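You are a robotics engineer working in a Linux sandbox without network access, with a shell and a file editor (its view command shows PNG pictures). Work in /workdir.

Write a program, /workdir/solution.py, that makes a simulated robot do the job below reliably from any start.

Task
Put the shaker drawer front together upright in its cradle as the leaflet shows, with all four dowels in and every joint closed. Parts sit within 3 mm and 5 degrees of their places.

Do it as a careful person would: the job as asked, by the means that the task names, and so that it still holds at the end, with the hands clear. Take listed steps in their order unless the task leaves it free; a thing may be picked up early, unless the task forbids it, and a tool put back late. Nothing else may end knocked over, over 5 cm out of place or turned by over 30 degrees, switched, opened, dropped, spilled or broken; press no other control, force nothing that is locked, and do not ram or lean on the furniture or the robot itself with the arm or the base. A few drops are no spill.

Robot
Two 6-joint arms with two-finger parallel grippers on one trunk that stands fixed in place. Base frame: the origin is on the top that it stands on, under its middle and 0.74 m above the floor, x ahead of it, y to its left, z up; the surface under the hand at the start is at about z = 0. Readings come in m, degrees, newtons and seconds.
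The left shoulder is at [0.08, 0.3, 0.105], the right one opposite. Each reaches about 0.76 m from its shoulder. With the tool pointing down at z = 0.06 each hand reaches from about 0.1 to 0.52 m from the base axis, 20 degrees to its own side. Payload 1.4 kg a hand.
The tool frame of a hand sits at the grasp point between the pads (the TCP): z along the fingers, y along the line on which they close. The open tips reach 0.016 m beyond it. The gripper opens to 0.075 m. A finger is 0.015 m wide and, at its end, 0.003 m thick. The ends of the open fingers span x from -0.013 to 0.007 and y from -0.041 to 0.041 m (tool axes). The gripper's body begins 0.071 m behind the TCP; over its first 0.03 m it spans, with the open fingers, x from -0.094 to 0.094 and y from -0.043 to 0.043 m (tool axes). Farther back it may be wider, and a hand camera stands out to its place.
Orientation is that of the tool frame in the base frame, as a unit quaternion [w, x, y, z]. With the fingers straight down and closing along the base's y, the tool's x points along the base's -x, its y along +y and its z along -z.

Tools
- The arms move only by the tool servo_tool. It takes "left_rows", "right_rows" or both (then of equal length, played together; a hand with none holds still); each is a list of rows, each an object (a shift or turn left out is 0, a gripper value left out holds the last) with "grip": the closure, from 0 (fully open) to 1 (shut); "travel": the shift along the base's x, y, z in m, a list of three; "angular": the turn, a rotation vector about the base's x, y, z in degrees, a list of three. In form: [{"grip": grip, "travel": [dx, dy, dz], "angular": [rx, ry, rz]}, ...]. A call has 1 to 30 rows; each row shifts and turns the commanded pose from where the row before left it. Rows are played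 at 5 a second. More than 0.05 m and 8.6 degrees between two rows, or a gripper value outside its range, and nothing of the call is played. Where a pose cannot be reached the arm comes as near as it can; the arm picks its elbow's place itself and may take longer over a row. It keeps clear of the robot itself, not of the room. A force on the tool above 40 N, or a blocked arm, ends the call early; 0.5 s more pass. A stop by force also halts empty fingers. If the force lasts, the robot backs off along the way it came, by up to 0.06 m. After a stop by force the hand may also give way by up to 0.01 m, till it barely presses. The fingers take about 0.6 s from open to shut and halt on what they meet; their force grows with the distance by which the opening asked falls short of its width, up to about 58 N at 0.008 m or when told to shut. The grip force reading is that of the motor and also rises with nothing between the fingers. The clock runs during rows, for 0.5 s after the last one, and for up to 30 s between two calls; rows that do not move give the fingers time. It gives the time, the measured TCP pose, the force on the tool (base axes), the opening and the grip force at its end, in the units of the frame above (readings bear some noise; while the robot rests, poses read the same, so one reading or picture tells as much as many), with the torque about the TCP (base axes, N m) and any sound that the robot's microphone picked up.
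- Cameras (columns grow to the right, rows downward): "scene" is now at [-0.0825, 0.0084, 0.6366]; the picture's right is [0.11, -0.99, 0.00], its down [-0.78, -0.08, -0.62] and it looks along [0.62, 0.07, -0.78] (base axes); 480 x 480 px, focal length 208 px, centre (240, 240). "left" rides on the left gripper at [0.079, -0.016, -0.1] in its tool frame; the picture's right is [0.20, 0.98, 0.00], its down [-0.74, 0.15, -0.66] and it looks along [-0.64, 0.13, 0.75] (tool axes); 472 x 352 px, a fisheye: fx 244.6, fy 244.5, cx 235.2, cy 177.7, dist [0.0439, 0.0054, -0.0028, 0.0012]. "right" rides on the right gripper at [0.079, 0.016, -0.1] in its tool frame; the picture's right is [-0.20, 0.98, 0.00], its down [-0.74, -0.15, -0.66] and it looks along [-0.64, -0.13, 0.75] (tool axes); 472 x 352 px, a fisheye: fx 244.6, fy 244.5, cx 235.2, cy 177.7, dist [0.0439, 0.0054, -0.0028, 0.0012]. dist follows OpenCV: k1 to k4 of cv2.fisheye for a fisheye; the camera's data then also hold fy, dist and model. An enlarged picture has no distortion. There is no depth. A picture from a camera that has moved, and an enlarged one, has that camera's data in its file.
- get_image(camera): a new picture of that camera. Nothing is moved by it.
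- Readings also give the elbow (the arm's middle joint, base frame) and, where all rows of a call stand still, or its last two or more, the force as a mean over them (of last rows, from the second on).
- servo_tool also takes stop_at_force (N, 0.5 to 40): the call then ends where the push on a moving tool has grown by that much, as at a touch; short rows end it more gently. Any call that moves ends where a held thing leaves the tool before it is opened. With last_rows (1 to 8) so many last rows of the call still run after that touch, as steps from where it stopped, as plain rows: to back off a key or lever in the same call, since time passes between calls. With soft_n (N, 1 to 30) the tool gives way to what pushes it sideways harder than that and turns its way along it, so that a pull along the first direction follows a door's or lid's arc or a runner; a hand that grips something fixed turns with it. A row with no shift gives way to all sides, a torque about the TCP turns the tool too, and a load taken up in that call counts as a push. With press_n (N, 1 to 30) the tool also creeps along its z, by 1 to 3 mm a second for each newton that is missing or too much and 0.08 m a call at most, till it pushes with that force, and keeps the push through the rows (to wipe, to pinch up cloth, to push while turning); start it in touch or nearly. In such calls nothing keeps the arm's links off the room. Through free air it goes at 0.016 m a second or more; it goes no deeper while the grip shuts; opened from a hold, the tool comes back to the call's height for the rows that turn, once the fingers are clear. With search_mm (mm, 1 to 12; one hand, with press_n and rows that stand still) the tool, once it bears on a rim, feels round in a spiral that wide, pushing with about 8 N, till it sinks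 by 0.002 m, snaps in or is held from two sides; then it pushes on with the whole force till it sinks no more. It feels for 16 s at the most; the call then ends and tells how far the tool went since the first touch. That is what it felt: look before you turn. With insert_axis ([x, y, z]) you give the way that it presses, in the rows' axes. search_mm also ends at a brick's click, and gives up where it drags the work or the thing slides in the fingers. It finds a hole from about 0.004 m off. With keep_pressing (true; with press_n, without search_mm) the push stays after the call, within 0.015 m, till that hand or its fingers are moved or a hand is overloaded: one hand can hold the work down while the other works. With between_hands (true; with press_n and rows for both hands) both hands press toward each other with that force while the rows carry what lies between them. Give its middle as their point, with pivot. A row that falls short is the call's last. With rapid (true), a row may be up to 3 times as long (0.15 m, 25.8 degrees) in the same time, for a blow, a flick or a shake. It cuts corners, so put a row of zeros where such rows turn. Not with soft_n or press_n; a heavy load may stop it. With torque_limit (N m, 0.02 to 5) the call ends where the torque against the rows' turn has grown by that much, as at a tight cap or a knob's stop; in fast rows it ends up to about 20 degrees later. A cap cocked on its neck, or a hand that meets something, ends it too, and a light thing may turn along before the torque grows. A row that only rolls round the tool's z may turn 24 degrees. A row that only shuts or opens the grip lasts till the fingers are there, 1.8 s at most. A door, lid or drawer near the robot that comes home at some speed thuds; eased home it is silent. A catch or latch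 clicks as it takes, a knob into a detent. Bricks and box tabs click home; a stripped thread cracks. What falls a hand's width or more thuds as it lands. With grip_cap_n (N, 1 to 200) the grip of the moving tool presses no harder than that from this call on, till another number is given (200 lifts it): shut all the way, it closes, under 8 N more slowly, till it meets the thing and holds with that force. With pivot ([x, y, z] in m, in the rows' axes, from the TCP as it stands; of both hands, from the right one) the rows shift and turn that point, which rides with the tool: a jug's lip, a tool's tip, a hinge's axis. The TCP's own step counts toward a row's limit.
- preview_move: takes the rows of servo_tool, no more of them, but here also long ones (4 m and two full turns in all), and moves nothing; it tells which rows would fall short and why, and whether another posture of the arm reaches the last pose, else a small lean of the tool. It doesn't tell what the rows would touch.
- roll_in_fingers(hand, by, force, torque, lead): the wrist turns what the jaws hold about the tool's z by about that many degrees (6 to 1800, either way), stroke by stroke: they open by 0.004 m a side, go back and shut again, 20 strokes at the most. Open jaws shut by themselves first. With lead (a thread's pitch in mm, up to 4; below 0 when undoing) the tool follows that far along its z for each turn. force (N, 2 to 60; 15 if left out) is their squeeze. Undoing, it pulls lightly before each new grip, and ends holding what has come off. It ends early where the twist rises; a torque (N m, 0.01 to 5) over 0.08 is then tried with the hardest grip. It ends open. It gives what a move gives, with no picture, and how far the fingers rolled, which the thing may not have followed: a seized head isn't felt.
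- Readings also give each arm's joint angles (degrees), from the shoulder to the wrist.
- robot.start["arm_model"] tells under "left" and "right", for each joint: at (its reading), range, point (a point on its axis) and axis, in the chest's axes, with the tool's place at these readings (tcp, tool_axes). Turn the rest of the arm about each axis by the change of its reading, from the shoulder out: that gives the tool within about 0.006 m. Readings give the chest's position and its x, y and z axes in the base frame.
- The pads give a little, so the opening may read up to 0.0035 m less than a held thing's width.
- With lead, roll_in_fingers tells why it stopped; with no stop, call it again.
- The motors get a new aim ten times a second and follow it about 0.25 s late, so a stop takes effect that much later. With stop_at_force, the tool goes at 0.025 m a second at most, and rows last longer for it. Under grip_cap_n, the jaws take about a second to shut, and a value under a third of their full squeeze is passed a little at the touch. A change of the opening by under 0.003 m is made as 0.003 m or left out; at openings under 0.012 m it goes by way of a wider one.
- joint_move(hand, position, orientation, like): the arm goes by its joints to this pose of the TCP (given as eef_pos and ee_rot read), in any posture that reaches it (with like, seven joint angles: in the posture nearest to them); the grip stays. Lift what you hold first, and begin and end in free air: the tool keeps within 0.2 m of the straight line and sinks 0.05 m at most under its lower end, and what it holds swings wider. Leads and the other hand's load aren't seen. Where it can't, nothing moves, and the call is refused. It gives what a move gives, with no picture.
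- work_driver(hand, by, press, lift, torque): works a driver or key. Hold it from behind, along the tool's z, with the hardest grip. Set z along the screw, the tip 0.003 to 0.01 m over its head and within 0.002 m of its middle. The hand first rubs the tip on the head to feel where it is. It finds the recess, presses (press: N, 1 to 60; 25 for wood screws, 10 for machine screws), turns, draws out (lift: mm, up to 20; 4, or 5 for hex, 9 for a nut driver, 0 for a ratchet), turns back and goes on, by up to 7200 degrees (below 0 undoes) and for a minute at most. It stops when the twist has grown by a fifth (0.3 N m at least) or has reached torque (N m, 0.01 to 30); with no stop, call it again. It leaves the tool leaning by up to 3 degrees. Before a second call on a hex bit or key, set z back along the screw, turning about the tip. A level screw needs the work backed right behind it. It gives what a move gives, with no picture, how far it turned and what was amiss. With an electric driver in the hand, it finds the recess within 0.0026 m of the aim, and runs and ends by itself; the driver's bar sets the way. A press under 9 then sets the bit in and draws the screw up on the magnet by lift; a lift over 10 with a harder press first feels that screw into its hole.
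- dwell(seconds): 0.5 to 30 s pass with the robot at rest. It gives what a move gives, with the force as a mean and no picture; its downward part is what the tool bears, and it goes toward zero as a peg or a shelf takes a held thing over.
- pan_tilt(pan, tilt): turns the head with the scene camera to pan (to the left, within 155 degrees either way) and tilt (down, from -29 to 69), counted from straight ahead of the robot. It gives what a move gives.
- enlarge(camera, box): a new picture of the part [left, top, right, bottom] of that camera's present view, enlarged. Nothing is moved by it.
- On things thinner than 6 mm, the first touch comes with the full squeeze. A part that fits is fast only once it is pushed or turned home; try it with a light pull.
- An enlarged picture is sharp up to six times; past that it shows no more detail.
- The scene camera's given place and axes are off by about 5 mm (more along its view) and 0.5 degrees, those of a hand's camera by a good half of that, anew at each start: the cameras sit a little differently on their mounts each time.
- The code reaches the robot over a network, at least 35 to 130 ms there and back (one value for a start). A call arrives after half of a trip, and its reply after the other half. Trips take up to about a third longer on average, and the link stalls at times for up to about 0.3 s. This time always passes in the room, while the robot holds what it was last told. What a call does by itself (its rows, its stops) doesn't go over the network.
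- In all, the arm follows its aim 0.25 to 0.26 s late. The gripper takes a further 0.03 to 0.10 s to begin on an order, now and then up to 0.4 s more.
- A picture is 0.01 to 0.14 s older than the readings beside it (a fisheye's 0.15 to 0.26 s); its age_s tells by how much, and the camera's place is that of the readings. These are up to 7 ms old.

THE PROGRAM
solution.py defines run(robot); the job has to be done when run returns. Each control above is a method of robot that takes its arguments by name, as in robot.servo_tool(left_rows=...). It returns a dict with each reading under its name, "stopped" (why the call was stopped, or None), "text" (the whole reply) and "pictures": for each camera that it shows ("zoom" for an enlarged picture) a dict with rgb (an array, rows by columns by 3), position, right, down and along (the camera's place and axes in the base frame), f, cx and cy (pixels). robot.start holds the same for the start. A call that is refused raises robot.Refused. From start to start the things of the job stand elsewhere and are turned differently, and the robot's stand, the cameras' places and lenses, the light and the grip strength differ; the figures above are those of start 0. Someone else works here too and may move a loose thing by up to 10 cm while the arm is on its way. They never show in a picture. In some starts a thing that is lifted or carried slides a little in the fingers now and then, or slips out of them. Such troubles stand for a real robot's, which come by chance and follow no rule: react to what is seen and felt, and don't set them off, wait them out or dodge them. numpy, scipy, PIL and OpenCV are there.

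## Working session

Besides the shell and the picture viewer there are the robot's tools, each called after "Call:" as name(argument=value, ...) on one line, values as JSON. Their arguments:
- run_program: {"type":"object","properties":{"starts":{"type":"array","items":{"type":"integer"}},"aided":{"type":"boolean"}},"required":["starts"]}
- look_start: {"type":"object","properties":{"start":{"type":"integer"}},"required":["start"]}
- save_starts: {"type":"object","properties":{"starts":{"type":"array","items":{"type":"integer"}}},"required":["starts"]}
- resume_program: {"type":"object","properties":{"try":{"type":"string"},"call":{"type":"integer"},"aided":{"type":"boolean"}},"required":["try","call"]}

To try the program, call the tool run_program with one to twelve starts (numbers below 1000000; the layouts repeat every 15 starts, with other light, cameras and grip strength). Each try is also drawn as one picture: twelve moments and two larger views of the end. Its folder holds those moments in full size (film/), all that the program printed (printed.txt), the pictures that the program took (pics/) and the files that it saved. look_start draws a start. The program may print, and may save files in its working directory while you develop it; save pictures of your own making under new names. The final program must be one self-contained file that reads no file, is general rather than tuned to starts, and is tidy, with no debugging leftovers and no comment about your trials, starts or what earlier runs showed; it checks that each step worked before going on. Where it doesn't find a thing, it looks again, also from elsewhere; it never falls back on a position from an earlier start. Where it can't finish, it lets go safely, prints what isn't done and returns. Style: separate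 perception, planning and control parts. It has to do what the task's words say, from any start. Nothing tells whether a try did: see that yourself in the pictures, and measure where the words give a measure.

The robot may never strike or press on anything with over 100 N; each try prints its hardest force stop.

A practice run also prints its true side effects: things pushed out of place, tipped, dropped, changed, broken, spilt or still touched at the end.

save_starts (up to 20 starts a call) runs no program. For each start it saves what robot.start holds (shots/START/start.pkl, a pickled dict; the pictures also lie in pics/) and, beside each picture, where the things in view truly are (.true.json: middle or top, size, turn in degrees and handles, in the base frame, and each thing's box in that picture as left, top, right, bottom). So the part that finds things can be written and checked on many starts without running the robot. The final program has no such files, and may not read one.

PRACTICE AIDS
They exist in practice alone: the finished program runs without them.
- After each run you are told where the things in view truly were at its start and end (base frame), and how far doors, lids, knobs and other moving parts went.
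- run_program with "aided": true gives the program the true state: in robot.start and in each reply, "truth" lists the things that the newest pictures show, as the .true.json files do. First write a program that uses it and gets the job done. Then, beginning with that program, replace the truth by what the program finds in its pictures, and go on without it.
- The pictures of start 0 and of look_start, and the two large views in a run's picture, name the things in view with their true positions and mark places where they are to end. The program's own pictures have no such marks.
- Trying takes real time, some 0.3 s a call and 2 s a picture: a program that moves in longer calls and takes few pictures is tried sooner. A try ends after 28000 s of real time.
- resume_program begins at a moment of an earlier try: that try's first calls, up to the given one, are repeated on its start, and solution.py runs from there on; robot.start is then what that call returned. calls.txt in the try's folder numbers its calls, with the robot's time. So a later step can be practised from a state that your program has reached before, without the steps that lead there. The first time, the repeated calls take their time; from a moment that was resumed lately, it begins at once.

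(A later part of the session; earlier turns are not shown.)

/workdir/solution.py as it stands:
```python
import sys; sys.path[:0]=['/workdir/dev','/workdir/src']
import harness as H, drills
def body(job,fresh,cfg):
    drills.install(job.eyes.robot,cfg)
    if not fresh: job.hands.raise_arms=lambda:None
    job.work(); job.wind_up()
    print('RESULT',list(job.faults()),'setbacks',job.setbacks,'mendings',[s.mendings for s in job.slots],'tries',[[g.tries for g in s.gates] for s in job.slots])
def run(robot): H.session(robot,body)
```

View /workdir/view/a.jpg

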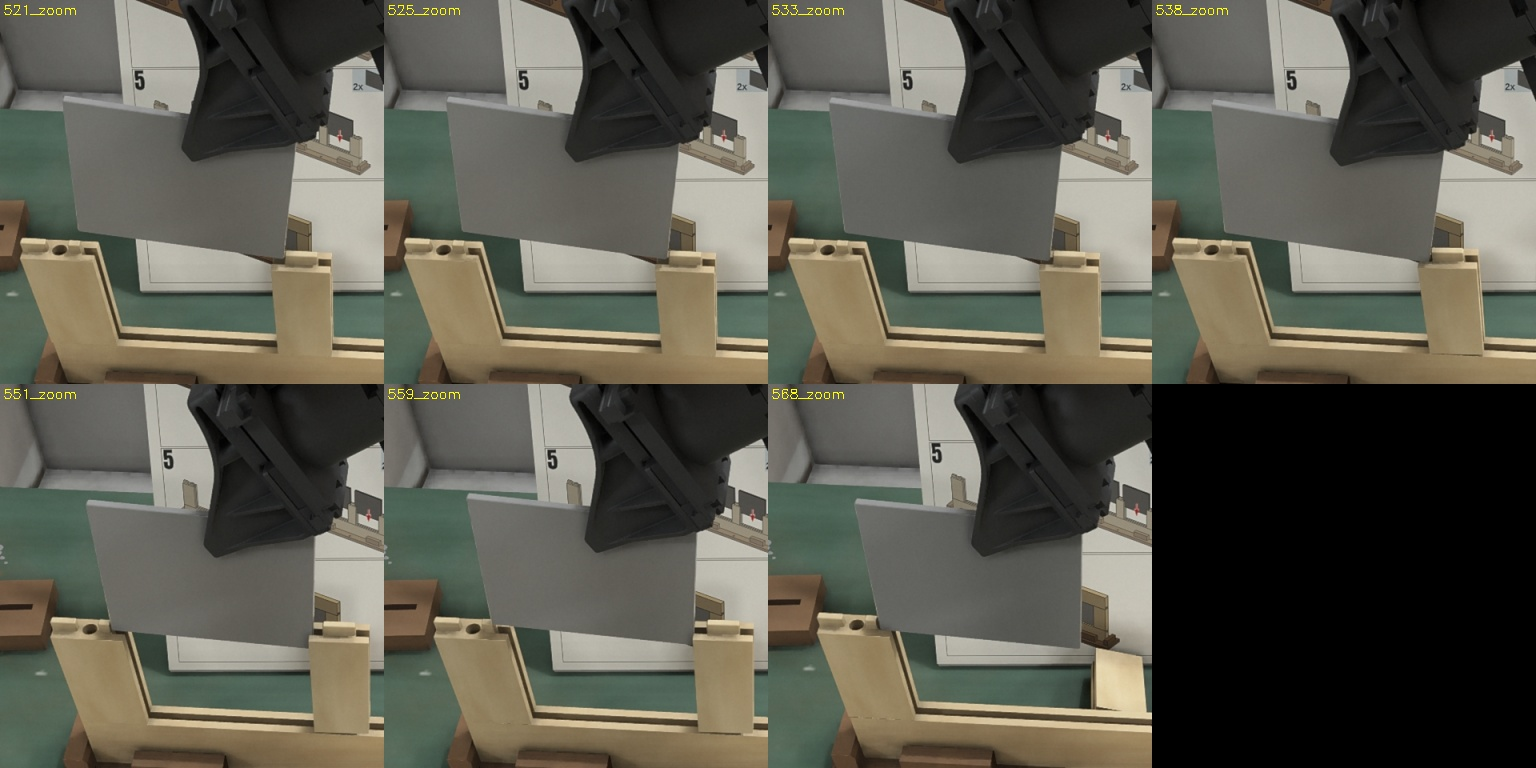

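```bash
cd /workdir && for d in runs/*/; do if grep -q "^hop" $d/printed.txt 2>/dev/null; then echo -n "$(basename $d) "; fi; done; echo; cat > dev/hops.py <<'E'
import re,glob,sys,numpy as np
def nums(s): return [float(x) for x in re.findall(r'-?\d+\.?\d*(?:e-?\d+)?',s)]
kind=sys.argv[1]
for f in sorted(glob.glob('/workdir/runs/*/printed.txt')):
    run=f.split('/')[-2]
    if not int(sys.argv[2])<=int(run[:3])<=int(sys.argv[3]): continue
    cur=None; out=''
    for l in list(open(f))+['Fitting end']:
        if l.startswith(('Fitting','The ')):
            if cur and kind in cur and 'hop' in out: print(run[:3],run[9:],cur,out.replace('hop',''))
            cur=l.strip()[12:-1]; out=''
        elif l.startswith('=='): p=l.split(); out+=('L' if ' left ' in l else 'R')+p[-2]+' '
        elif 'hand over' in l: out+='HO '
        elif l.startswith('hop'): out+=' hop|'+l.split()[1]+' '; 
        elif l.startswith('down'):
            v=nums(l); out+=f'd({v[0]:.1f},{v[1]:.1f},{v[2]:.1f} F{v[-1]:.0f})'
        elif l.startswith('look') and out.endswith((')','N')):
            v=nums(l); out+=f'L[{v[0]:.1f},{v[1]:.1f},{v[2]:.1f}]'
        elif l.startswith('push') and out.count('N')<3 and 'left' not in out: out+=f' {nums(l)[0]:.0f}N'
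        elif l.startswith('left'): out+=' left'
E
python dev/hops.py dowel 24 36 | cut -c1-260 | head -130
```

```text
019_start4 020_start4 021_start17 021_start19 021_start20 021_start24 021_start28 021_start30 024_start31 024_start32 024_start33 024_start37 024_start38 024_start40 025_start45 025_start48 025_start49 025_start51 025_start52 025_start54 027_start56 027_start57 027_start58 027_start59 027_start60 027_start67 032_start103 032_start5 032_start6 032_start9 036_start116 036_start117 
024 31 first lower dowel L135  |0 d(0.1,0.3,-3.1 F0)d(-0.0,-0.7,-5.3 F0) 13NL[-0.1,-0.2,-20.7] left
024 31 second lower dowel R165  |0 d(0.5,0.3,-2.4 F0)d(0.2,0.1,-5.6 F1) 13NL[0.4,-0.3,-17.7] 19NL[0.5,-0.3,-20.8] left
024 31 first upper dowel R120  |0 d(0.4,0.2,-1.8 F0)d(0.6,0.3,-1.9 F2)L[0.2,-0.1,-2.3] 13NL[-5.2,1.9,-18.2] 19NL[1.6,-1.5,-19.1] 26NL[-2.6,0.4,-16.3] left
024 31 second upper dowel R150  |0 d(-0.0,0.8,-1.6 F4)d(-0.6,1.4,-1.4 F5)L[-0.3,0.5,-1.7] 13NL[-0.3,-0.0,-16.3] 19NL[-0.7,-0.5,-19.0] 26NL[-0.6,-0.7,-20.2] left
024 32 first lower dowel L155  |0 d(-0.6,-0.4,-5.1 F1) 13NL[0.0,-0.0,-20.9] left
024 32 second lower dowel R165  |0 d(-0.5,-0.2,-4.9 F2) 13NL[0.2,0.0,-15.7] 19NL[0.2,-0.2,-20.4] left
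024 32 first upper dowel L140  |0 d(0.1,0.2,-5.1 F1) 13NL[-0.4,0.6,-15.0] 19NL[-0.3,0.7,-15.2] left
024 32 second upper dowel R155  |0 d(-0.5,0.0,-1.4 F3)d(-0.6,0.3,-1.7 F6)L[-0.4,0.0,-1.7] 13NL[0.1,-0.3,-14.2] 19NL[0.1,-0.3,-14.5] left
024 33 first lower dowel R165  |0 d(-0.3,-0.6,-5.8 F0) 13NL[0.1,0.1,-20.9] left
024 33 second lower dowel R165  |0 d(0.0,-0.4,-4.9 F0) 13NL[0.2,0.1,-17.6] 19NL[0.2,0.2,-21.3] left
024 33 first upper dowel R155  |0 d(-0.1,0.3,-4.8 F1) 13NL[0.2,-0.3,-20.2] left
024 33 second upper dowel R145  |0 d(-0.1,0.7,-2.2 F3)d(0.7,2.2,-2.4 F5)L[-0.2,0.7,-2.4] 13NL[0.8,0.6,-15.0] 19NL[0.6,0.5,-16.3] 26NL[1.4,2.6,-17.0] left
024 37 first lower dowel R165  |0 d(-0.6,0.2,-2.1 F1)d(-0.8,0.4,-4.1 F0) 13NL[0.1,-0.0,-21.0] left
024 37 second lower dowel R165  |0 d(-0.2,-0.4,-4.8 F2) 13NL[-0.2,-0.2,-20.0] left
024 38 first lower dowel L135  |0 d(0.1,-1.3,0.0 F3)d(0.3,-0.1,-4.7 F2) 13NL[0.0,0.1,-19.0] left
024 38 second lower dowel R165  |0 d(-0.0,0.3,-3.8 F0)d(0.5,-0.3,-4.6 F1) 13NL[0.1,-0.0,-20.7] left
024 38 first upper dowel L135  |0 d(-0.1,0.2,-4.8 F1) 13NL[-0.4,0.3,-16.9] 19NL[-0.4,0.2,-17.3] left
024 38 second upper dowel R150  |0 d(-0.3,0.7,-2.2 F3)d(-0.1,1.3,-2.4 F3)L[-0.4,0.2,-2.2] 13NL[-0.1,0.1,-11.6] 19NL[-0.1,-0.1,-16.1] 26NL[-0.2,-0.0,-16.4] left
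024 40 first lower dowel L145  |0 d(-0.1,1.7,-0.3 F3)d(0.3,1.8,-0.5 F8)L[0.2,1.9,0.1] |0 d(0.7,0.6,-1.2 F1)d(0.7,0.2,-5.2 F1) 13NL[-0.3,0.1,-18.7] 19NL[-0.2,-0.1,-20.9] left
024 40 second lower dowel R165  |0 d(-0.1,-0.3,-3.6 F0)d(-0.2,-0.4,-5.3 F0) 13NL[0.1,0.4,-21.5] left
024 40 first upper dowel L135  |0 d(-0.1,0.9,-3.5 F2)d(-0.0,-0.0,-7.5 F1) 13NL[-0.6,-0.3,-18.2] 19NL[-0.7,-0.3,-18.6] left
024 40 second upper dowel R150  |0 d(-0.1,1.5,-2.2 F4)d(0.2,2.8,-2.5 F3)L[-0.3,0.7,-3.0] 13NL[-0.0,-0.0,-15.7] 19NL[-0.1,-0.0,-15.9] left
025 45 first lower dowel R130  |0 d(0.1,-0.4,-3.9 F1)d(0.4,-0.5,-5.1 F1) 13NL[1.1,-0.5,-12.8] 19NL[0.4,-0.1,-15.6] 26NL[0.1,-0.1,-17.1] left
025 45 second lower dowel R165  |0 d(-0.1,1.1,-2.0 F1)d(0.1,0.2,-5.3 F0) 13NL[0.1,0.0,-18.7] 19NL[0.2,-0.1,-21.5] left
025 45 first upper dowel L130  |0 d(0.1,-0.2,-4.8 F1) 13NL[-0.1,0.6,-13.0] 19NL[-0.1,0.6,-13.0] left
025 45 second upper dowel R155  |0 d(-0.2,0.4,-2.1 F3)d(0.1,0.7,-2.3 F4)L[-0.4,0.2,-2.2] 13NL[-0.1,-0.3,-17.9] 19NL[0.1,-0.4,-18.3] left
025 48 first lower dowel R165  |0 d(0.1,0.2,-2.7 F1)d(0.2,-0.5,-6.9 F0) 13NL[-0.1,0.2,-15.2] 19NL[-0.0,0.1,-20.8] left
025 48 second lower dowel R165  |0 d(-0.4,-0.2,-4.0 F1)d(-0.5,-0.1,-5.1 F0) 13NL[0.1,0.1,-17.2] 19NL[-0.0,-0.4,-20.8] left
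025 48 first upper dowel R155  |0 d(0.7,0.7,-2.1 F2)d(0.2,1.3,-2.6 F5)L[-0.3,0.4,-2.6] 13NL[-0.7,0.2,-14.6] 19NL[-0.5,-0.1,-16.7] 26NL[-0.9,0.1,-18.4] left
025 48 second upper dowel R145  |0 d(0.6,1.3,-1.3 F3)d(1.2,3.1,-1.8 F6)L[0.1,0.8,-1.9] 13NL[1.0,3.5,-12.0] 19NL[0.9,1.7,-15.6] 26NL[1.1,2.5,-16.1] left
025 49 first lower dowel L140  |0 d(0.6,0.4,-2.9 F1)d(0.1,0.0,-5.2 F-0) 13NL[-0.0,0.1,-15.2] 19NL[0.0,-0.1,-20.9] left
025 49 second lower dowel R165  |0 d(0.3,-0.0,-1.4 F0)d(1.0,-0.4,-5.3 F-0) 13NL[-0.0,-0.1,-16.4] 19NL[-0.0,-0.2,-21.2] left
025 49 first upper dowel L135  |0 d(-0.7,1.6,-2.1 F2)d(-0.4,2.6,-2.1 F4)L[-0.1,1.1,-2.8] 13NL[-0.1,-0.1,-17.2] 19NL[-0.4,-0.1,-20.2] left
025 49 second upper dowel R150  |0 d(-0.0,0.9,-1.8 F4)d(-0.5,2.1,-2.2 F4)L[-0.1,0.7,-2.6] 13NL[-0.2,-0.2,-13.4] 19NL[-0.1,-0.3,-15.7] 26NL[-0.1,-0.3,-16.1] left
025 51 first lower dowel L150  |0 d(-0.5,0.6,-3.0 F0)d(-0.4,-0.1,-4.5 F1) 13NL[-0.1,-0.1,-17.6] 19NL[-0.2,-0.3,-20.8] left
025 51 second lower dowel R165  |0 d(-0.8,-0.1,-3.6 F1)d(-1.3,-0.0,-5.1 F1) 13NL[-0.0,-0.1,-16.7] 19NL[0.1,-0.2,-19.8] left
025 51 first upper dowel L145  |0 d(-0.5,0.2,-5.1 F1) 13NL[-0.8,-0.4,-16.6] 19NL[-1.1,-0.6,-16.9] left
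025 51 second upper dowel R150  |0 d(0.2,0.5,-2.2 F3)d(-0.0,0.9,-2.8 F3)L[-0.1,0.1,-2.6] 13NL[0.2,-0.2,-15.1] 19NL[0.0,-0.2,-15.5] left
025 52 first lower dowel R165  |0 d(0.3,0.3,-2.6 F0)d(0.4,0.2,-5.5 F0) 13NL[0.0,0.0,-15.5] 19NL[0.2,-0.2,-20.8] left
025 52 second lower dowel R165  |0 d(0.7,0.3,-2.1 F1)d(0.6,0.2,-5.0 F0) 13NL[-0.0,0.1,-16.9] 19NL[-0.1,0.1,-21.3] left
025 52 first upper dowel R150  |0 d(-0.6,0.2,-1.9 F2)d(-0.7,0.8,-2.1 F3)L[-0.5,0.2,-2.2] 13NL[-0.3,-0.2,-18.6] left
025 52 second upper dowel R150  |0 d(0.3,1.4,-2.1 F3)d(0.6,2.5,-2.2 F4)L[-0.8,0.3,-1.9] 13NL[-1.2,-0.3,-15.0] 19NL[-1.2,-0.2,-15.5] left
025 54 first lower dowel L140  |0 d(-0.2,-0.0,-4.4 F1) 13NL[-0.3,0.3,-16.0] 19NL[-0.5,-0.2,-21.1] left
025 54 second lower dowel R165  |0 d(0.3,-0.2,-4.8 F1) 13NL[0.1,0.4,-17.7] 19NL[0.1,0.2,-21.6] left
025 54 first upper dowel L135  |0 d(1.0,1.9,-2.0 F3)d(1.0,0.6,-6.7 F2) 13NL[-0.7,-0.4,-16.1] 19NL[-1.0,-0.5,-16.7] 26NL[-3.6,-2.2,-18.0] left
025 54 second upper dowel R155  |0 d(-0.4,0.2,-1.2 F2)d(-0.6,0.9,-1.6 F4)L[-0.2,0.7,-1.7] 13NL[0.1,-0.6,-16.0] 19NL[0.1,-0.6,-16.3] left
027 56 first lower dowel L135  |0 d(0.5,-0.3,-4.4 F1) 13NL[-0.0,0.6,-21.3] left
027 56 second lower dowel R165  |0 d(-0.8,-0.2,-4.1 F1) 13NL[0.1,0.9,-14.2] 19NL[0.3,0.7,-21.7] left
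027 56 first upper dowel R125  |0 d(0.2,0.2,-1.8 F-0)d(-0.4,0.5,-2.0 F1)L[-0.7,0.7,-2.5] 13NL[-2.8,1.1,-11.9] 19NL[-1.2,0.3,-17.3] 26NL[-3.0,1.1,-18.0] left
027 56 second upper dowel HO  |0 d(0.8,0.6,-4.7 F2) 13NL[0.2,-0.4,-17.7] 19NL[0.2,-0.4,-18.0] left
027 57 first lower dowel L145  |0 d(-0.6,-0.4,-5.6 F1) 13NL[0.1,-0.0,-21.0] left
027 57 second lower dowel R165  |0 d(-1.1,0.7,-4.3 F1) 13NL[0.1,1.0,-12.6] 19NL[0.1,0.8,-21.6] left
027 57 first upper dowel L135  |0 d(-0.1,0.9,-3.5 F1)d(-0.5,0.1,-6.5 F1) 13NL[-0.5,-0.5,-20.6] left
027 57 second upper dowel R150  |0 d(-0.5,-0.5,-2.1 F3)d(-0.5,0.0,-2.4 F4)L[-0.0,-0.2,-2.3] 13NL[0.0,-0.1,-15.2] 19NL[0.2,-0.1,-15.6] left
027 58 first lower dowel L160  |0 d(-1.0,1.0,-4.6 F1) 13NL[-0.2,0.2,-17.6] 19NL[-0.2,-0.0,-21.2] left
027 58 second lower dowel R165  |0 d(0.7,-0.0,-5.2 F0) 13NL[0.2,0.3,-21.0] left
027 58 first upper dowel L145  |0 d(-0.2,-0.6,-5.1 F0) 13NL[-0.7,0.2,-15.5] 19NL[-0.7,0.3,-15.7] left
027 58 second upper dowel L90 HO  |0 d(0.5,0.3,-1.5 F2)d(-0.2,1.0,-2.2 F4)L[-0.1,0.2,-2.3] 13NL[-0.6,-0.1,-15.7] 19NL[-0.4,-0.2,-19.0] 26NL[-0.5,-0.3,-19.4] left
027 59 first lower dowel R130  |0 d(-0.3,-0.1,-4.1 F0) 13NL[-0.2,0.1,-16.4] 19NL[-0.2,0.1,-17.2] 26NL[-0.2,0.1,-18.5] left
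027 59 second lower dowel R165  |0 d(0.1,0.4,-1.9 F1)d(0.3,0.3,-4.0 F1) 13NL[0.0,0.0,-12.4] 19NL[-0.1,-0.1,-21.1] left
027 59 first upper dowel L120  |0 d(-0.6,2.0,-2.1 F2)d(-0.6,2.5,-2.3 F4)L[-0.1,1.1,-2.5] 13NL[-0.9,-0.3,-16.9] 19NL[-0.8,-0.4,-17.6] 26NL[-0.9,-0.3,-17.7] left
027 59 second upper dowel R150  |0 d(-0.2,-0.5,-2.3 F2)d(-0.3,0.8,-2.0 F4)L[0.1,-0.1,-2.3] 13NL[-0.3,0.2,-15.2] 19NL[-0.1,-0.1,-18.0] 26NL[-0.0,-0.1,-18.2] left
027 60 first lower dowel R130  |0 d(-0.5,-0.1,-3.3 F0)d(0.1,-0.2,-6.0 F-1) 13NL[0.9,0.4,-9.3] 19NL[2.1,-0.6,-21.0] left
027 60 second lower dowel R170  |0 d(-1.0,-0.3,-4.5 F-0) 13NL[0.1,-0.1,-17.8] 19NL[0.2,-0.3,-20.6] left
027 60 first upper dowel L125  |0 d(-1.1,-0.4,-3.4 F1)d(-0.4,-0.6,-5.2 F1) 13NL[4.9,3.3,-14.8] 19NL[0.4,0.5,-14.6] left
027 60 second upper dowel R150  |0 d(-0.9,0.1,-1.9 F3)d(-1.2,1.3,-1.9 F4)L[-0.5,0.5,-2.2] 13NL[0.4,-0.4,-17.5] 19NL[0.7,-0.6,-17.9] left
027 67 first lower dowel R165  |0 d(0.4,-0.4,-6.3 F0) 13NL[0.0,0.1,-20.5] left
027 67 second lower dowel R165  |0 d(1.0,2.0,-0.5 F3)d(1.0,2.5,-0.6 F7)L[0.9,2.6,-0.5] |0 d(0.3,-0.1,-3.4 F0)d(-0.1,-0.4,-5.1 F1) 13NL[-0.2,0.0,-12.3] 19NL[-0.1,0.0,-21.1] left
027 67 first upper dowel R150  |0 d(-0.1,-0.2,-3.5 F2)d(-0.1,-0.6,-5.6 F2) 13NL[0.7,-0.7,-18.5] left
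027 67 second upper dowel R145  |0 d(0.1,1.2,-1.9 F4)d(-0.2,2.3,-2.1 F5)L[-0.3,0.7,-2.2] 13NL[0.1,-0.0,-14.8] 19NL[-0.2,0.0,-17.0] 26NL[-0.3,0.1,-17.1] left
036 116 first lower dowel L140  |0 d(0.7,0.3,-3.8 F1)d(0.5,-0.0,-6.2 F-2) 13NL[-0.4,-0.2,-18.7] 19NL[-0.4,-0.2,-20.8] left
036 116 second lower dowel R165  |0 d(0.1,0.2,-3.9 F1)d(0.1,0.1,-4.0 F2) 13NL[0.0,0.3,-14.6] 19NL[0.1,-0.0,-21.3] left
036 117 first lower dowel L145  |0 d(0.0,-0.1,-3.4 F1)d(0.3,-0.4,-4.7 F1) 13NL[-0.0,-0.4,-19.8] left
036 117 second lower dowel R165  |0 d(0.2,1.1,-4.1 F1) 13NL[0.2,1.5,-17.7] 19NL[0.3,1.3,-22.3] left
```

```bash
cd /workdir && python dev/hops.py panel 25 36 | cut -c1-420; python dev/hops.py muntin 25 36 | cut -c1-250; python dev/hops.py stile 27 36 | cut -c1-250; python dev/hops.py "top rail" 24 36 | cut -c1-300
```

```text
025 45 first panel R130  |0 d(-0.2,-0.1,-7.2 F1)L[-0.1,-0.3,-7.6] |1 d(-0.2,0.0,-0.1 F-3)d(-0.6,-0.6,-4.1 F-2)L[0.8,-0.1,-5.9] 3NL[1.7,0.1,-8.4] left
025 45 second panel R125  |0 d(1.0,-0.1,-7.5 F1)L[1.0,-0.5,-7.2] |1 d(-0.3,0.7,-7.4 F-1)L[-0.6,0.4,-7.3] 3NL[1.0,0.0,-8.4] left
025 48 first panel HO  |0 d(0.3,-1.1,-7.8 F1)L[-0.0,-0.4,-7.7] |1 d(0.0,-0.8,-4.8 F0)L[-0.7,-0.5,-5.7] 3NL[-1.3,-0.3,-8.0] left
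025 48 second panel R130 HO  |0 d(-0.0,0.1,-5.1 F1)d(0.0,0.2,-7.3 F0)L[-1.0,0.5,-6.5] |1 d(-0.4,-1.4,0.6 F-3)d(-0.9,-2.8,-6.5 F-2)L[-0.9,-0.6,-7.1] left
025 49 first panel R125  |0 d(0.3,-0.4,-7.1 F1)L[0.4,0.4,-6.6] |1 d(-1.4,-0.1,-2.8 F0)d(-1.4,0.2,-4.7 F-1)L[-0.4,0.4,-5.3] 3NL[0.3,0.5,-8.6] left
025 49 second panel R120  |0 d(-0.2,-0.8,-9.7 F1)L[0.5,-0.6,-10.0] |1 d(0.5,0.3,-5.3 F-1)L[0.2,0.3,-5.3] 3NL[1.2,-0.4,-8.7] left
025 51 first panel R130  |0 d(-0.3,0.2,-6.8 F2)L[0.6,0.8,-6.5] |1 d(-0.1,-0.0,-1.9 F-2)d(-0.3,-0.6,-5.0 F-0)L[1.1,-0.2,-6.8] 3NL[1.1,0.3,-7.4] 7NL[1.5,0.0,-8.2] left
025 51 second panel R125  |0 d(0.9,-0.4,-10.8 F2)L[1.1,-0.5,-11.0] |1 d(-0.9,1.3,-5.4 F0)L[-1.6,1.8,-5.7] 3NL[0.3,-0.2,-8.9] left
025 52 first panel R155 HO  |0 d(-0.4,-1.5,-7.9 F2)L[-0.8,-0.7,-8.5] |1 d(1.1,2.3,-10.1 F2)L[1.4,0.5,-10.3] left
025 52 second panel R120 HO  |0 d(0.0,-0.3,-4.6 F0)d(-0.0,-0.5,-6.3 F-0)L[-0.2,-0.3,-6.3] |1 d(0.6,-2.0,-2.0 F-3)d(2.8,-1.1,-5.5 F0)L[0.6,0.1,-7.7] left
025 54 first panel R130  |0 d(-0.1,0.4,-6.5 F1)L[-0.0,0.4,-6.6] |1 d(-1.5,-0.4,1.1 F-3)d(-0.8,-0.7,-5.5 F-0)L[1.4,0.5,-7.5] 3NL[1.7,0.2,-8.4] left
025 54 second panel R125  |0  |0 d(0.7,-1.4,-5.9 F2)d(0.2,-1.1,-8.0 F0)L[0.6,-0.5,-7.9] |1 d(0.5,-0.3,-3.5 F0)d(-0.1,0.3,-5.7 F1)L[-0.2,0.6,-5.5] left
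027 56 first panel R130  |0 d(-4.2,1.2,0.1 F4)L[-0.6,1.5,-3.0] |1  |1 d(-2.3,2.6,1.2 F3)L[-0.5,3.2,0.5] |1  |1 d(-1.7,-0.4,2.7 F-3)L[-0.5,1.7,3.0] |1  |1 d(-1.2,0.8,-3.4 F-2)d(-1.3,0.4,-4.6 F0)L[-0.3,0.5,-5.5] 3NL[1.6,0.4,-9.5] left
027 56 second panel R125  |0 d(1.4,-1.3,-6.7 F2)L[0.8,-1.4,-6.6] |1 d(-0.1,1.1,-6.5 F2)L[-0.3,0.1,-6.0] 3NL[0.5,-0.2,-8.6] left
027 57 first panel R125  |0 d(-0.3,0.0,-6.3 F1)L[-0.8,-0.0,-6.5] |1 d(-0.7,-0.5,-2.6 F-2)d(-0.7,-0.2,-5.6 F-3)L[0.0,0.3,-5.9] 3NL[-0.2,0.4,-8.2] left
027 57 second panel R120  |0 d(-0.7,-0.2,-9.5 F1)L[0.2,0.5,-9.9] |1 d(0.8,-0.8,-5.1 F0)L[0.1,-0.5,-5.1] 3NL[0.6,0.0,-7.9] left
027 58 first panel R135  |0 d(-0.3,0.9,-7.4 F2)L[-0.5,0.9,-7.6] |1 d(0.5,-0.6,1.1 F-2)d(1.0,-1.8,-7.1 F0)L[3.0,-0.5,-10.2] 3NL[5.3,0.2,-7.9] left
027 58 second panel R140 HO  |0 d(0.0,1.6,-8.9 F1)L[0.0,1.4,-9.1] |1 d(0.5,-1.3,-4.5 F1)L[-0.3,-0.4,-4.7] 3NL[-1.6,-0.3,-7.6] left
027 59 first panel R125  |0 d(0.3,0.5,-11.7 F1)L[-0.2,0.5,-11.7] |1 d(-0.3,-0.1,-5.4 F0)L[0.3,0.0,-5.6] 3NL[-0.7,0.6,-8.8] left
027 59 second panel R125 HO  |0 d(0.2,-0.9,-0.4 F4)d(2.9,1.5,-0.2 F4)L[-0.2,1.2,-2.3] |1 d(1.1,-0.8,-0.3 F-2)d(0.7,-1.0,-5.6 F-2)L[0.1,-0.5,-5.8] left
027 60 first panel R130  |0 d(-0.3,-0.4,-10.9 F0)L[-0.3,-0.1,-11.5] |1 d(-2.3,-0.6,-2.7 F-2)d(-2.1,-0.5,-4.4 F-3)L[-0.0,0.3,-6.3] 3NL[0.2,0.4,-7.6] left
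027 60 second panel R120  |0 d(0.1,-0.6,-8.9 F1)L[0.9,-0.4,-9.6] |1 d(0.6,-0.5,-5.9 F-2)L[0.5,-0.7,-4.8] 3NL[1.5,-0.1,-8.3] left
027 67 first panel R155 HO  |0 d(-0.6,-0.3,-9.4 F1)L[-0.7,-0.3,-10.0] |1 d(1.3,0.3,-9.5 F0)L[1.4,-0.2,-10.3] left
027 67 second panel R120 HO  |0 d(-0.5,1.2,-12.5 F1)L[-0.6,0.4,-12.9] |1 d(0.6,-1.6,-4.0 F0)d(0.1,-1.2,-5.0 F-3)L[-1.4,-0.1,-6.2] left
025 45 muntin L150  |0 d(0.3,0.1,-5.2 F0) 3NL[0.3,0.4,-8.3] left
025 48 muntin R130  |0 d(0.5,0.1,-4.9 F1) 3NL[0.7,0.1,-8.1] left
025 49 muntin L160  |0 d(-1.4,0.0,-6.2 F1) 3NL[-1.2,-0.1,-8.3] left
025 51 muntin L155  |0 d(-0.7,0.6,-3.9 F0)d(-0.4,0.4,-6.0 F1) 3NL[-1.6,0.1,-8.5] left
025 52 muntin R125  |0 d(0.6,0.2,-3.1 F1)d(0.9,0.6,-4.9 F0) 3NL[1.2,0.7,-8.3] left
025 54 muntin L160  |0 d(0.5,0.5,-3.9 F1)d(0.6,0.0,-6.7 F1) 3NL[0.3,0.2,-8.6] left
027 56 muntin L155  |0 d(0.4,0.1,-3.8 F1)d(0.2,-0.1,-5.1 F0) 3NL[-0.5,0.0,-8.3] left
027 57 muntin R95 HO  |0 d(-0.0,0.2,-4.1 F1) 3NL[0.1,-0.1,-8.5] left
027 58 muntin L160  |0 d(0.9,0.6,-4.2 F0) 3NL[-1.2,-0.3,-8.3] left
027 59 muntin L160  |0 d(0.2,0.5,-4.1 F1) 3NL[0.1,-0.2,-8.2] left
027 60 muntin L145  |0 d(0.2,1.0,-1.4 F0)d(0.4,0.6,-5.0 F1) 3NL[-0.1,0.9,-7.9] left
027 67 muntin R125  |0 d(1.2,0.1,-4.0 F1) 3NL[1.2,-0.1,-7.9] left
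027 56 first stile HO  |0 d(-0.1,0.1,-3.5 F1)d(0.2,0.1,-4.4 F0) 3NL[-0.2,-0.6,-16.3] left
027 56 second stile L90 HO  |0 d(-0.1,1.0,-5.1 F1) 3NL[0.4,0.0,-17.1] left
027 57 first stile L145  |0 d(0.4,-0.3,-5.2 F-0) 3NL[-0.3,-0.6,-16.8] left
027 57 second stile L130  |0 d(-0.3,0.2,-5.7 F0) 3NL[0.1,-0.2,-16.7] left
027 58 first stile L160  |0 d(0.2,-0.1,-4.4 F0) 3NL[-0.5,0.0,-16.7] left
027 58 second stile L135  |0 d(-0.1,-0.0,-4.7 F0) 3NL[-0.3,-0.2,-16.6] left
027 59 first stile L155  |0 d(0.2,-0.1,-2.1 F0)d(-0.7,-0.3,-6.3 F1) 3NL[-0.2,-0.2,-16.5] left
027 59 second stile L130  |0 d(-0.8,0.3,-5.9 F1) 3NL[-0.5,0.5,-17.2] left
027 60 first stile L150  |0 d(0.8,2.6,0.6 F2)L[0.7,2.5,0.6] |0 d(-0.2,0.1,-1.9 F1)d(-0.3,0.2,-5.7 F-0) 3NL[-0.2,-1.0,-16.6] left
027 60 second stile L130  |0 d(0.6,-0.3,-4.8 F1) 3NL[-0.2,-0.4,-16.8] left
027 67 first stile L140  |0 d(0.0,-0.1,-9.1 F0) 3NL[-0.4,-0.1,-16.7] left
027 67 second stile R130  |0 d(0.8,0.2,-4.5 F0) 3NL[0.0,0.0,-16.4] left
036 116 first stile L150  |0 d(-0.0,-0.6,-7.3 F1) 3NL[-0.2,-0.6,-16.5] left
036 116 second stile L130  |0 d(0.2,0.2,-5.3 F0) 3NL[-0.4,0.1,-17.1] left
036 117 first stile L145  |0 d(0.3,-0.4,-3.4 F1)d(0.5,-0.7,-5.4 F0) 3NL[-0.1,-0.7,-17.3] left
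036 117 second stile L130  |0 d(0.1,-0.5,-2.3 F1)d(0.7,-1.0,-6.5 F0) 3NL[-0.2,0.4,-16.9] left
024 31 top rail L30  |0 d(-0.2,0.1,-4.2 F-0) 3NL[-0.5,-0.9,-16.5] left
024 32 top rail R30  |0 d(0.4,-0.8,-6.1 F1) 3NL[-0.7,-1.1,-10.9] 7NL[-0.4,-0.7,-11.2] 12NL[-0.4,-0.9,-11.6] left
024 33 top rail R30  |0 d(2.8,0.4,-3.1 F1)d(3.4,0.7,-6.4 F2)L[3.7,0.7,-7.2] |0 d(0.1,-0.2,-5.1 F-1) 3NL[1.4,0.4,-12.6] 7NL[1.5,1.3,-12.9] 12NL[0.7,0.9,-14.6] left
024 38 top rail L30 HO  |0 d(0.5,0.6,-9.0 F-1) 3NL[-1.1,-0.1,-10.6] 7NL[-0.9,0.1,-11.0] 12NL[-1.0,0.1,-11.4] left
024 40 top rail L30  |0 d(-0.0,-0.3,-5.1 F-1) 3NL[-0.8,-0.9,-11.3] 7NL[-0.9,-0.3,-11.2] 12NL[-0.4,-0.2,-12.0] left
025 45 top rail L90 HO  |0 d(0.1,-1.2,-9.8 F1) 3NL[-0.6,-0.5,-11.2] 7NL[-0.9,-1.8,-10.9] 12NL[-1.3,-0.8,-11.7] left
025 48 top rail R30  |0 d(-0.3,1.7,-5.6 F-1) 3NL[0.1,1.0,-18.3] left
025 49 top rail L30  |0 d(-0.3,-0.1,-7.9 F-0) 3NL[-0.2,-0.4,-16.7] left
025 51 top rail L30  |0 d(-0.4,-0.6,-5.5 F-2) 3NL[-0.9,-0.2,-11.4] 7NL[-1.4,0.2,-11.6] 12NL[-1.4,0.3,-12.6] left
025 52 top rail R10 HO  |0 d(0.4,0.0,-7.2 F-1) 3NL[-1.0,-0.0,-17.6] left
025 54 top rail L30  |0 d(-0.3,0.4,-4.4 F-0) 3NL[-0.9,0.2,-11.7] 7NL[-1.0,-0.0,-11.8] 12NL[-1.1,-0.4,-12.0] left
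027 56 top rail L30  |0 d(0.5,-0.6,-6.3 F-0) 3NL[-0.1,-0.2,-16.0] 7NL[0.8,-0.1,-15.9] left
027 58 top rail L30  |0 d(-0.7,0.1,-5.2 F-1) 3NL[-0.6,0.1,-12.6] 7NL[-1.2,0.3,-12.9] 12NL[-1.1,0.2,-13.6] left
027 59 top rail L30 L30 L30  |0 d(-0.4,-0.4,-5.9 F-0) 3NL[-0.2,0.1,-16.3] left
027 60 top rail R30  |0 d(-0.0,1.1,-7.5 F1) 3NL[-0.2,-0.6,-16.2] left
027 67 top rail R10 HO  |0 d(-0.3,1.2,-4.9 F-2) 3NL[-0.7,0.9,-16.0] left
```

```bash
cd /workdir && ls && ls src dev bak && wc -l src/*.py && cat dev/cfg.json && cp final.py solution.py
```

```text
__pycache__
b5
bak
build.py
dev
final.py
mont.py
pics
runs
shots
solution.py
src
start0
view
bak:
b2
b3
b4
final_028.py
src0
src_024
src_025
src_027
src_028
src_light

dev:
__pycache__
a_geometry_old.py
an.py
c_edges_old.py
cal1.pkl
cal1.py
cal2.pkl
cal2.py
cal3.pkl
cal3.py
cal4.py
calls.py
cfg.json
data.py
drills.py
dropset.py
ex.py
exp014.py
feas.py
feas2.py
feas3.py
feas4.py
feas5.py
feas6.py
fing.py
fing2.py
ghost.py
harness.py
heads.py
hops.py
inhand.py
jobs
lg.py
lint.py
lying.py
maps.py
munt.py
polar.py
probe_drop.py
prof.py
replay.py
rp.py
search.pkl
shapes0.py
sheet.py
sides.py
sol_drop.py
sol_main.py
sol_survey.py
sub.py
surveys.py
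t.py
t_search.py
t_survey.py
timeline.py
toolsearch.py
viz.py

src:
__pycache__
a_geometry.py
b_edges.py
c_search.py
d_world.py
e_space.py
f2_planner.py
f_plans.py
g_arms.py
h_eyes.py
i_job.py
   334 src/a_geometry.py
   381 src/b_edges.py
   118 src/c_search.py
   370 src/d_world.py
   153 src/e_space.py
   242 src/f2_planner.py
   181 src/f_plans.py
   222 src/g_arms.py
   169 src/h_eyes.py
   536 src/i_job.py
  2706 total
{"verbose":1,"limit":700,"limits":{"117":300,"116":640}}
```

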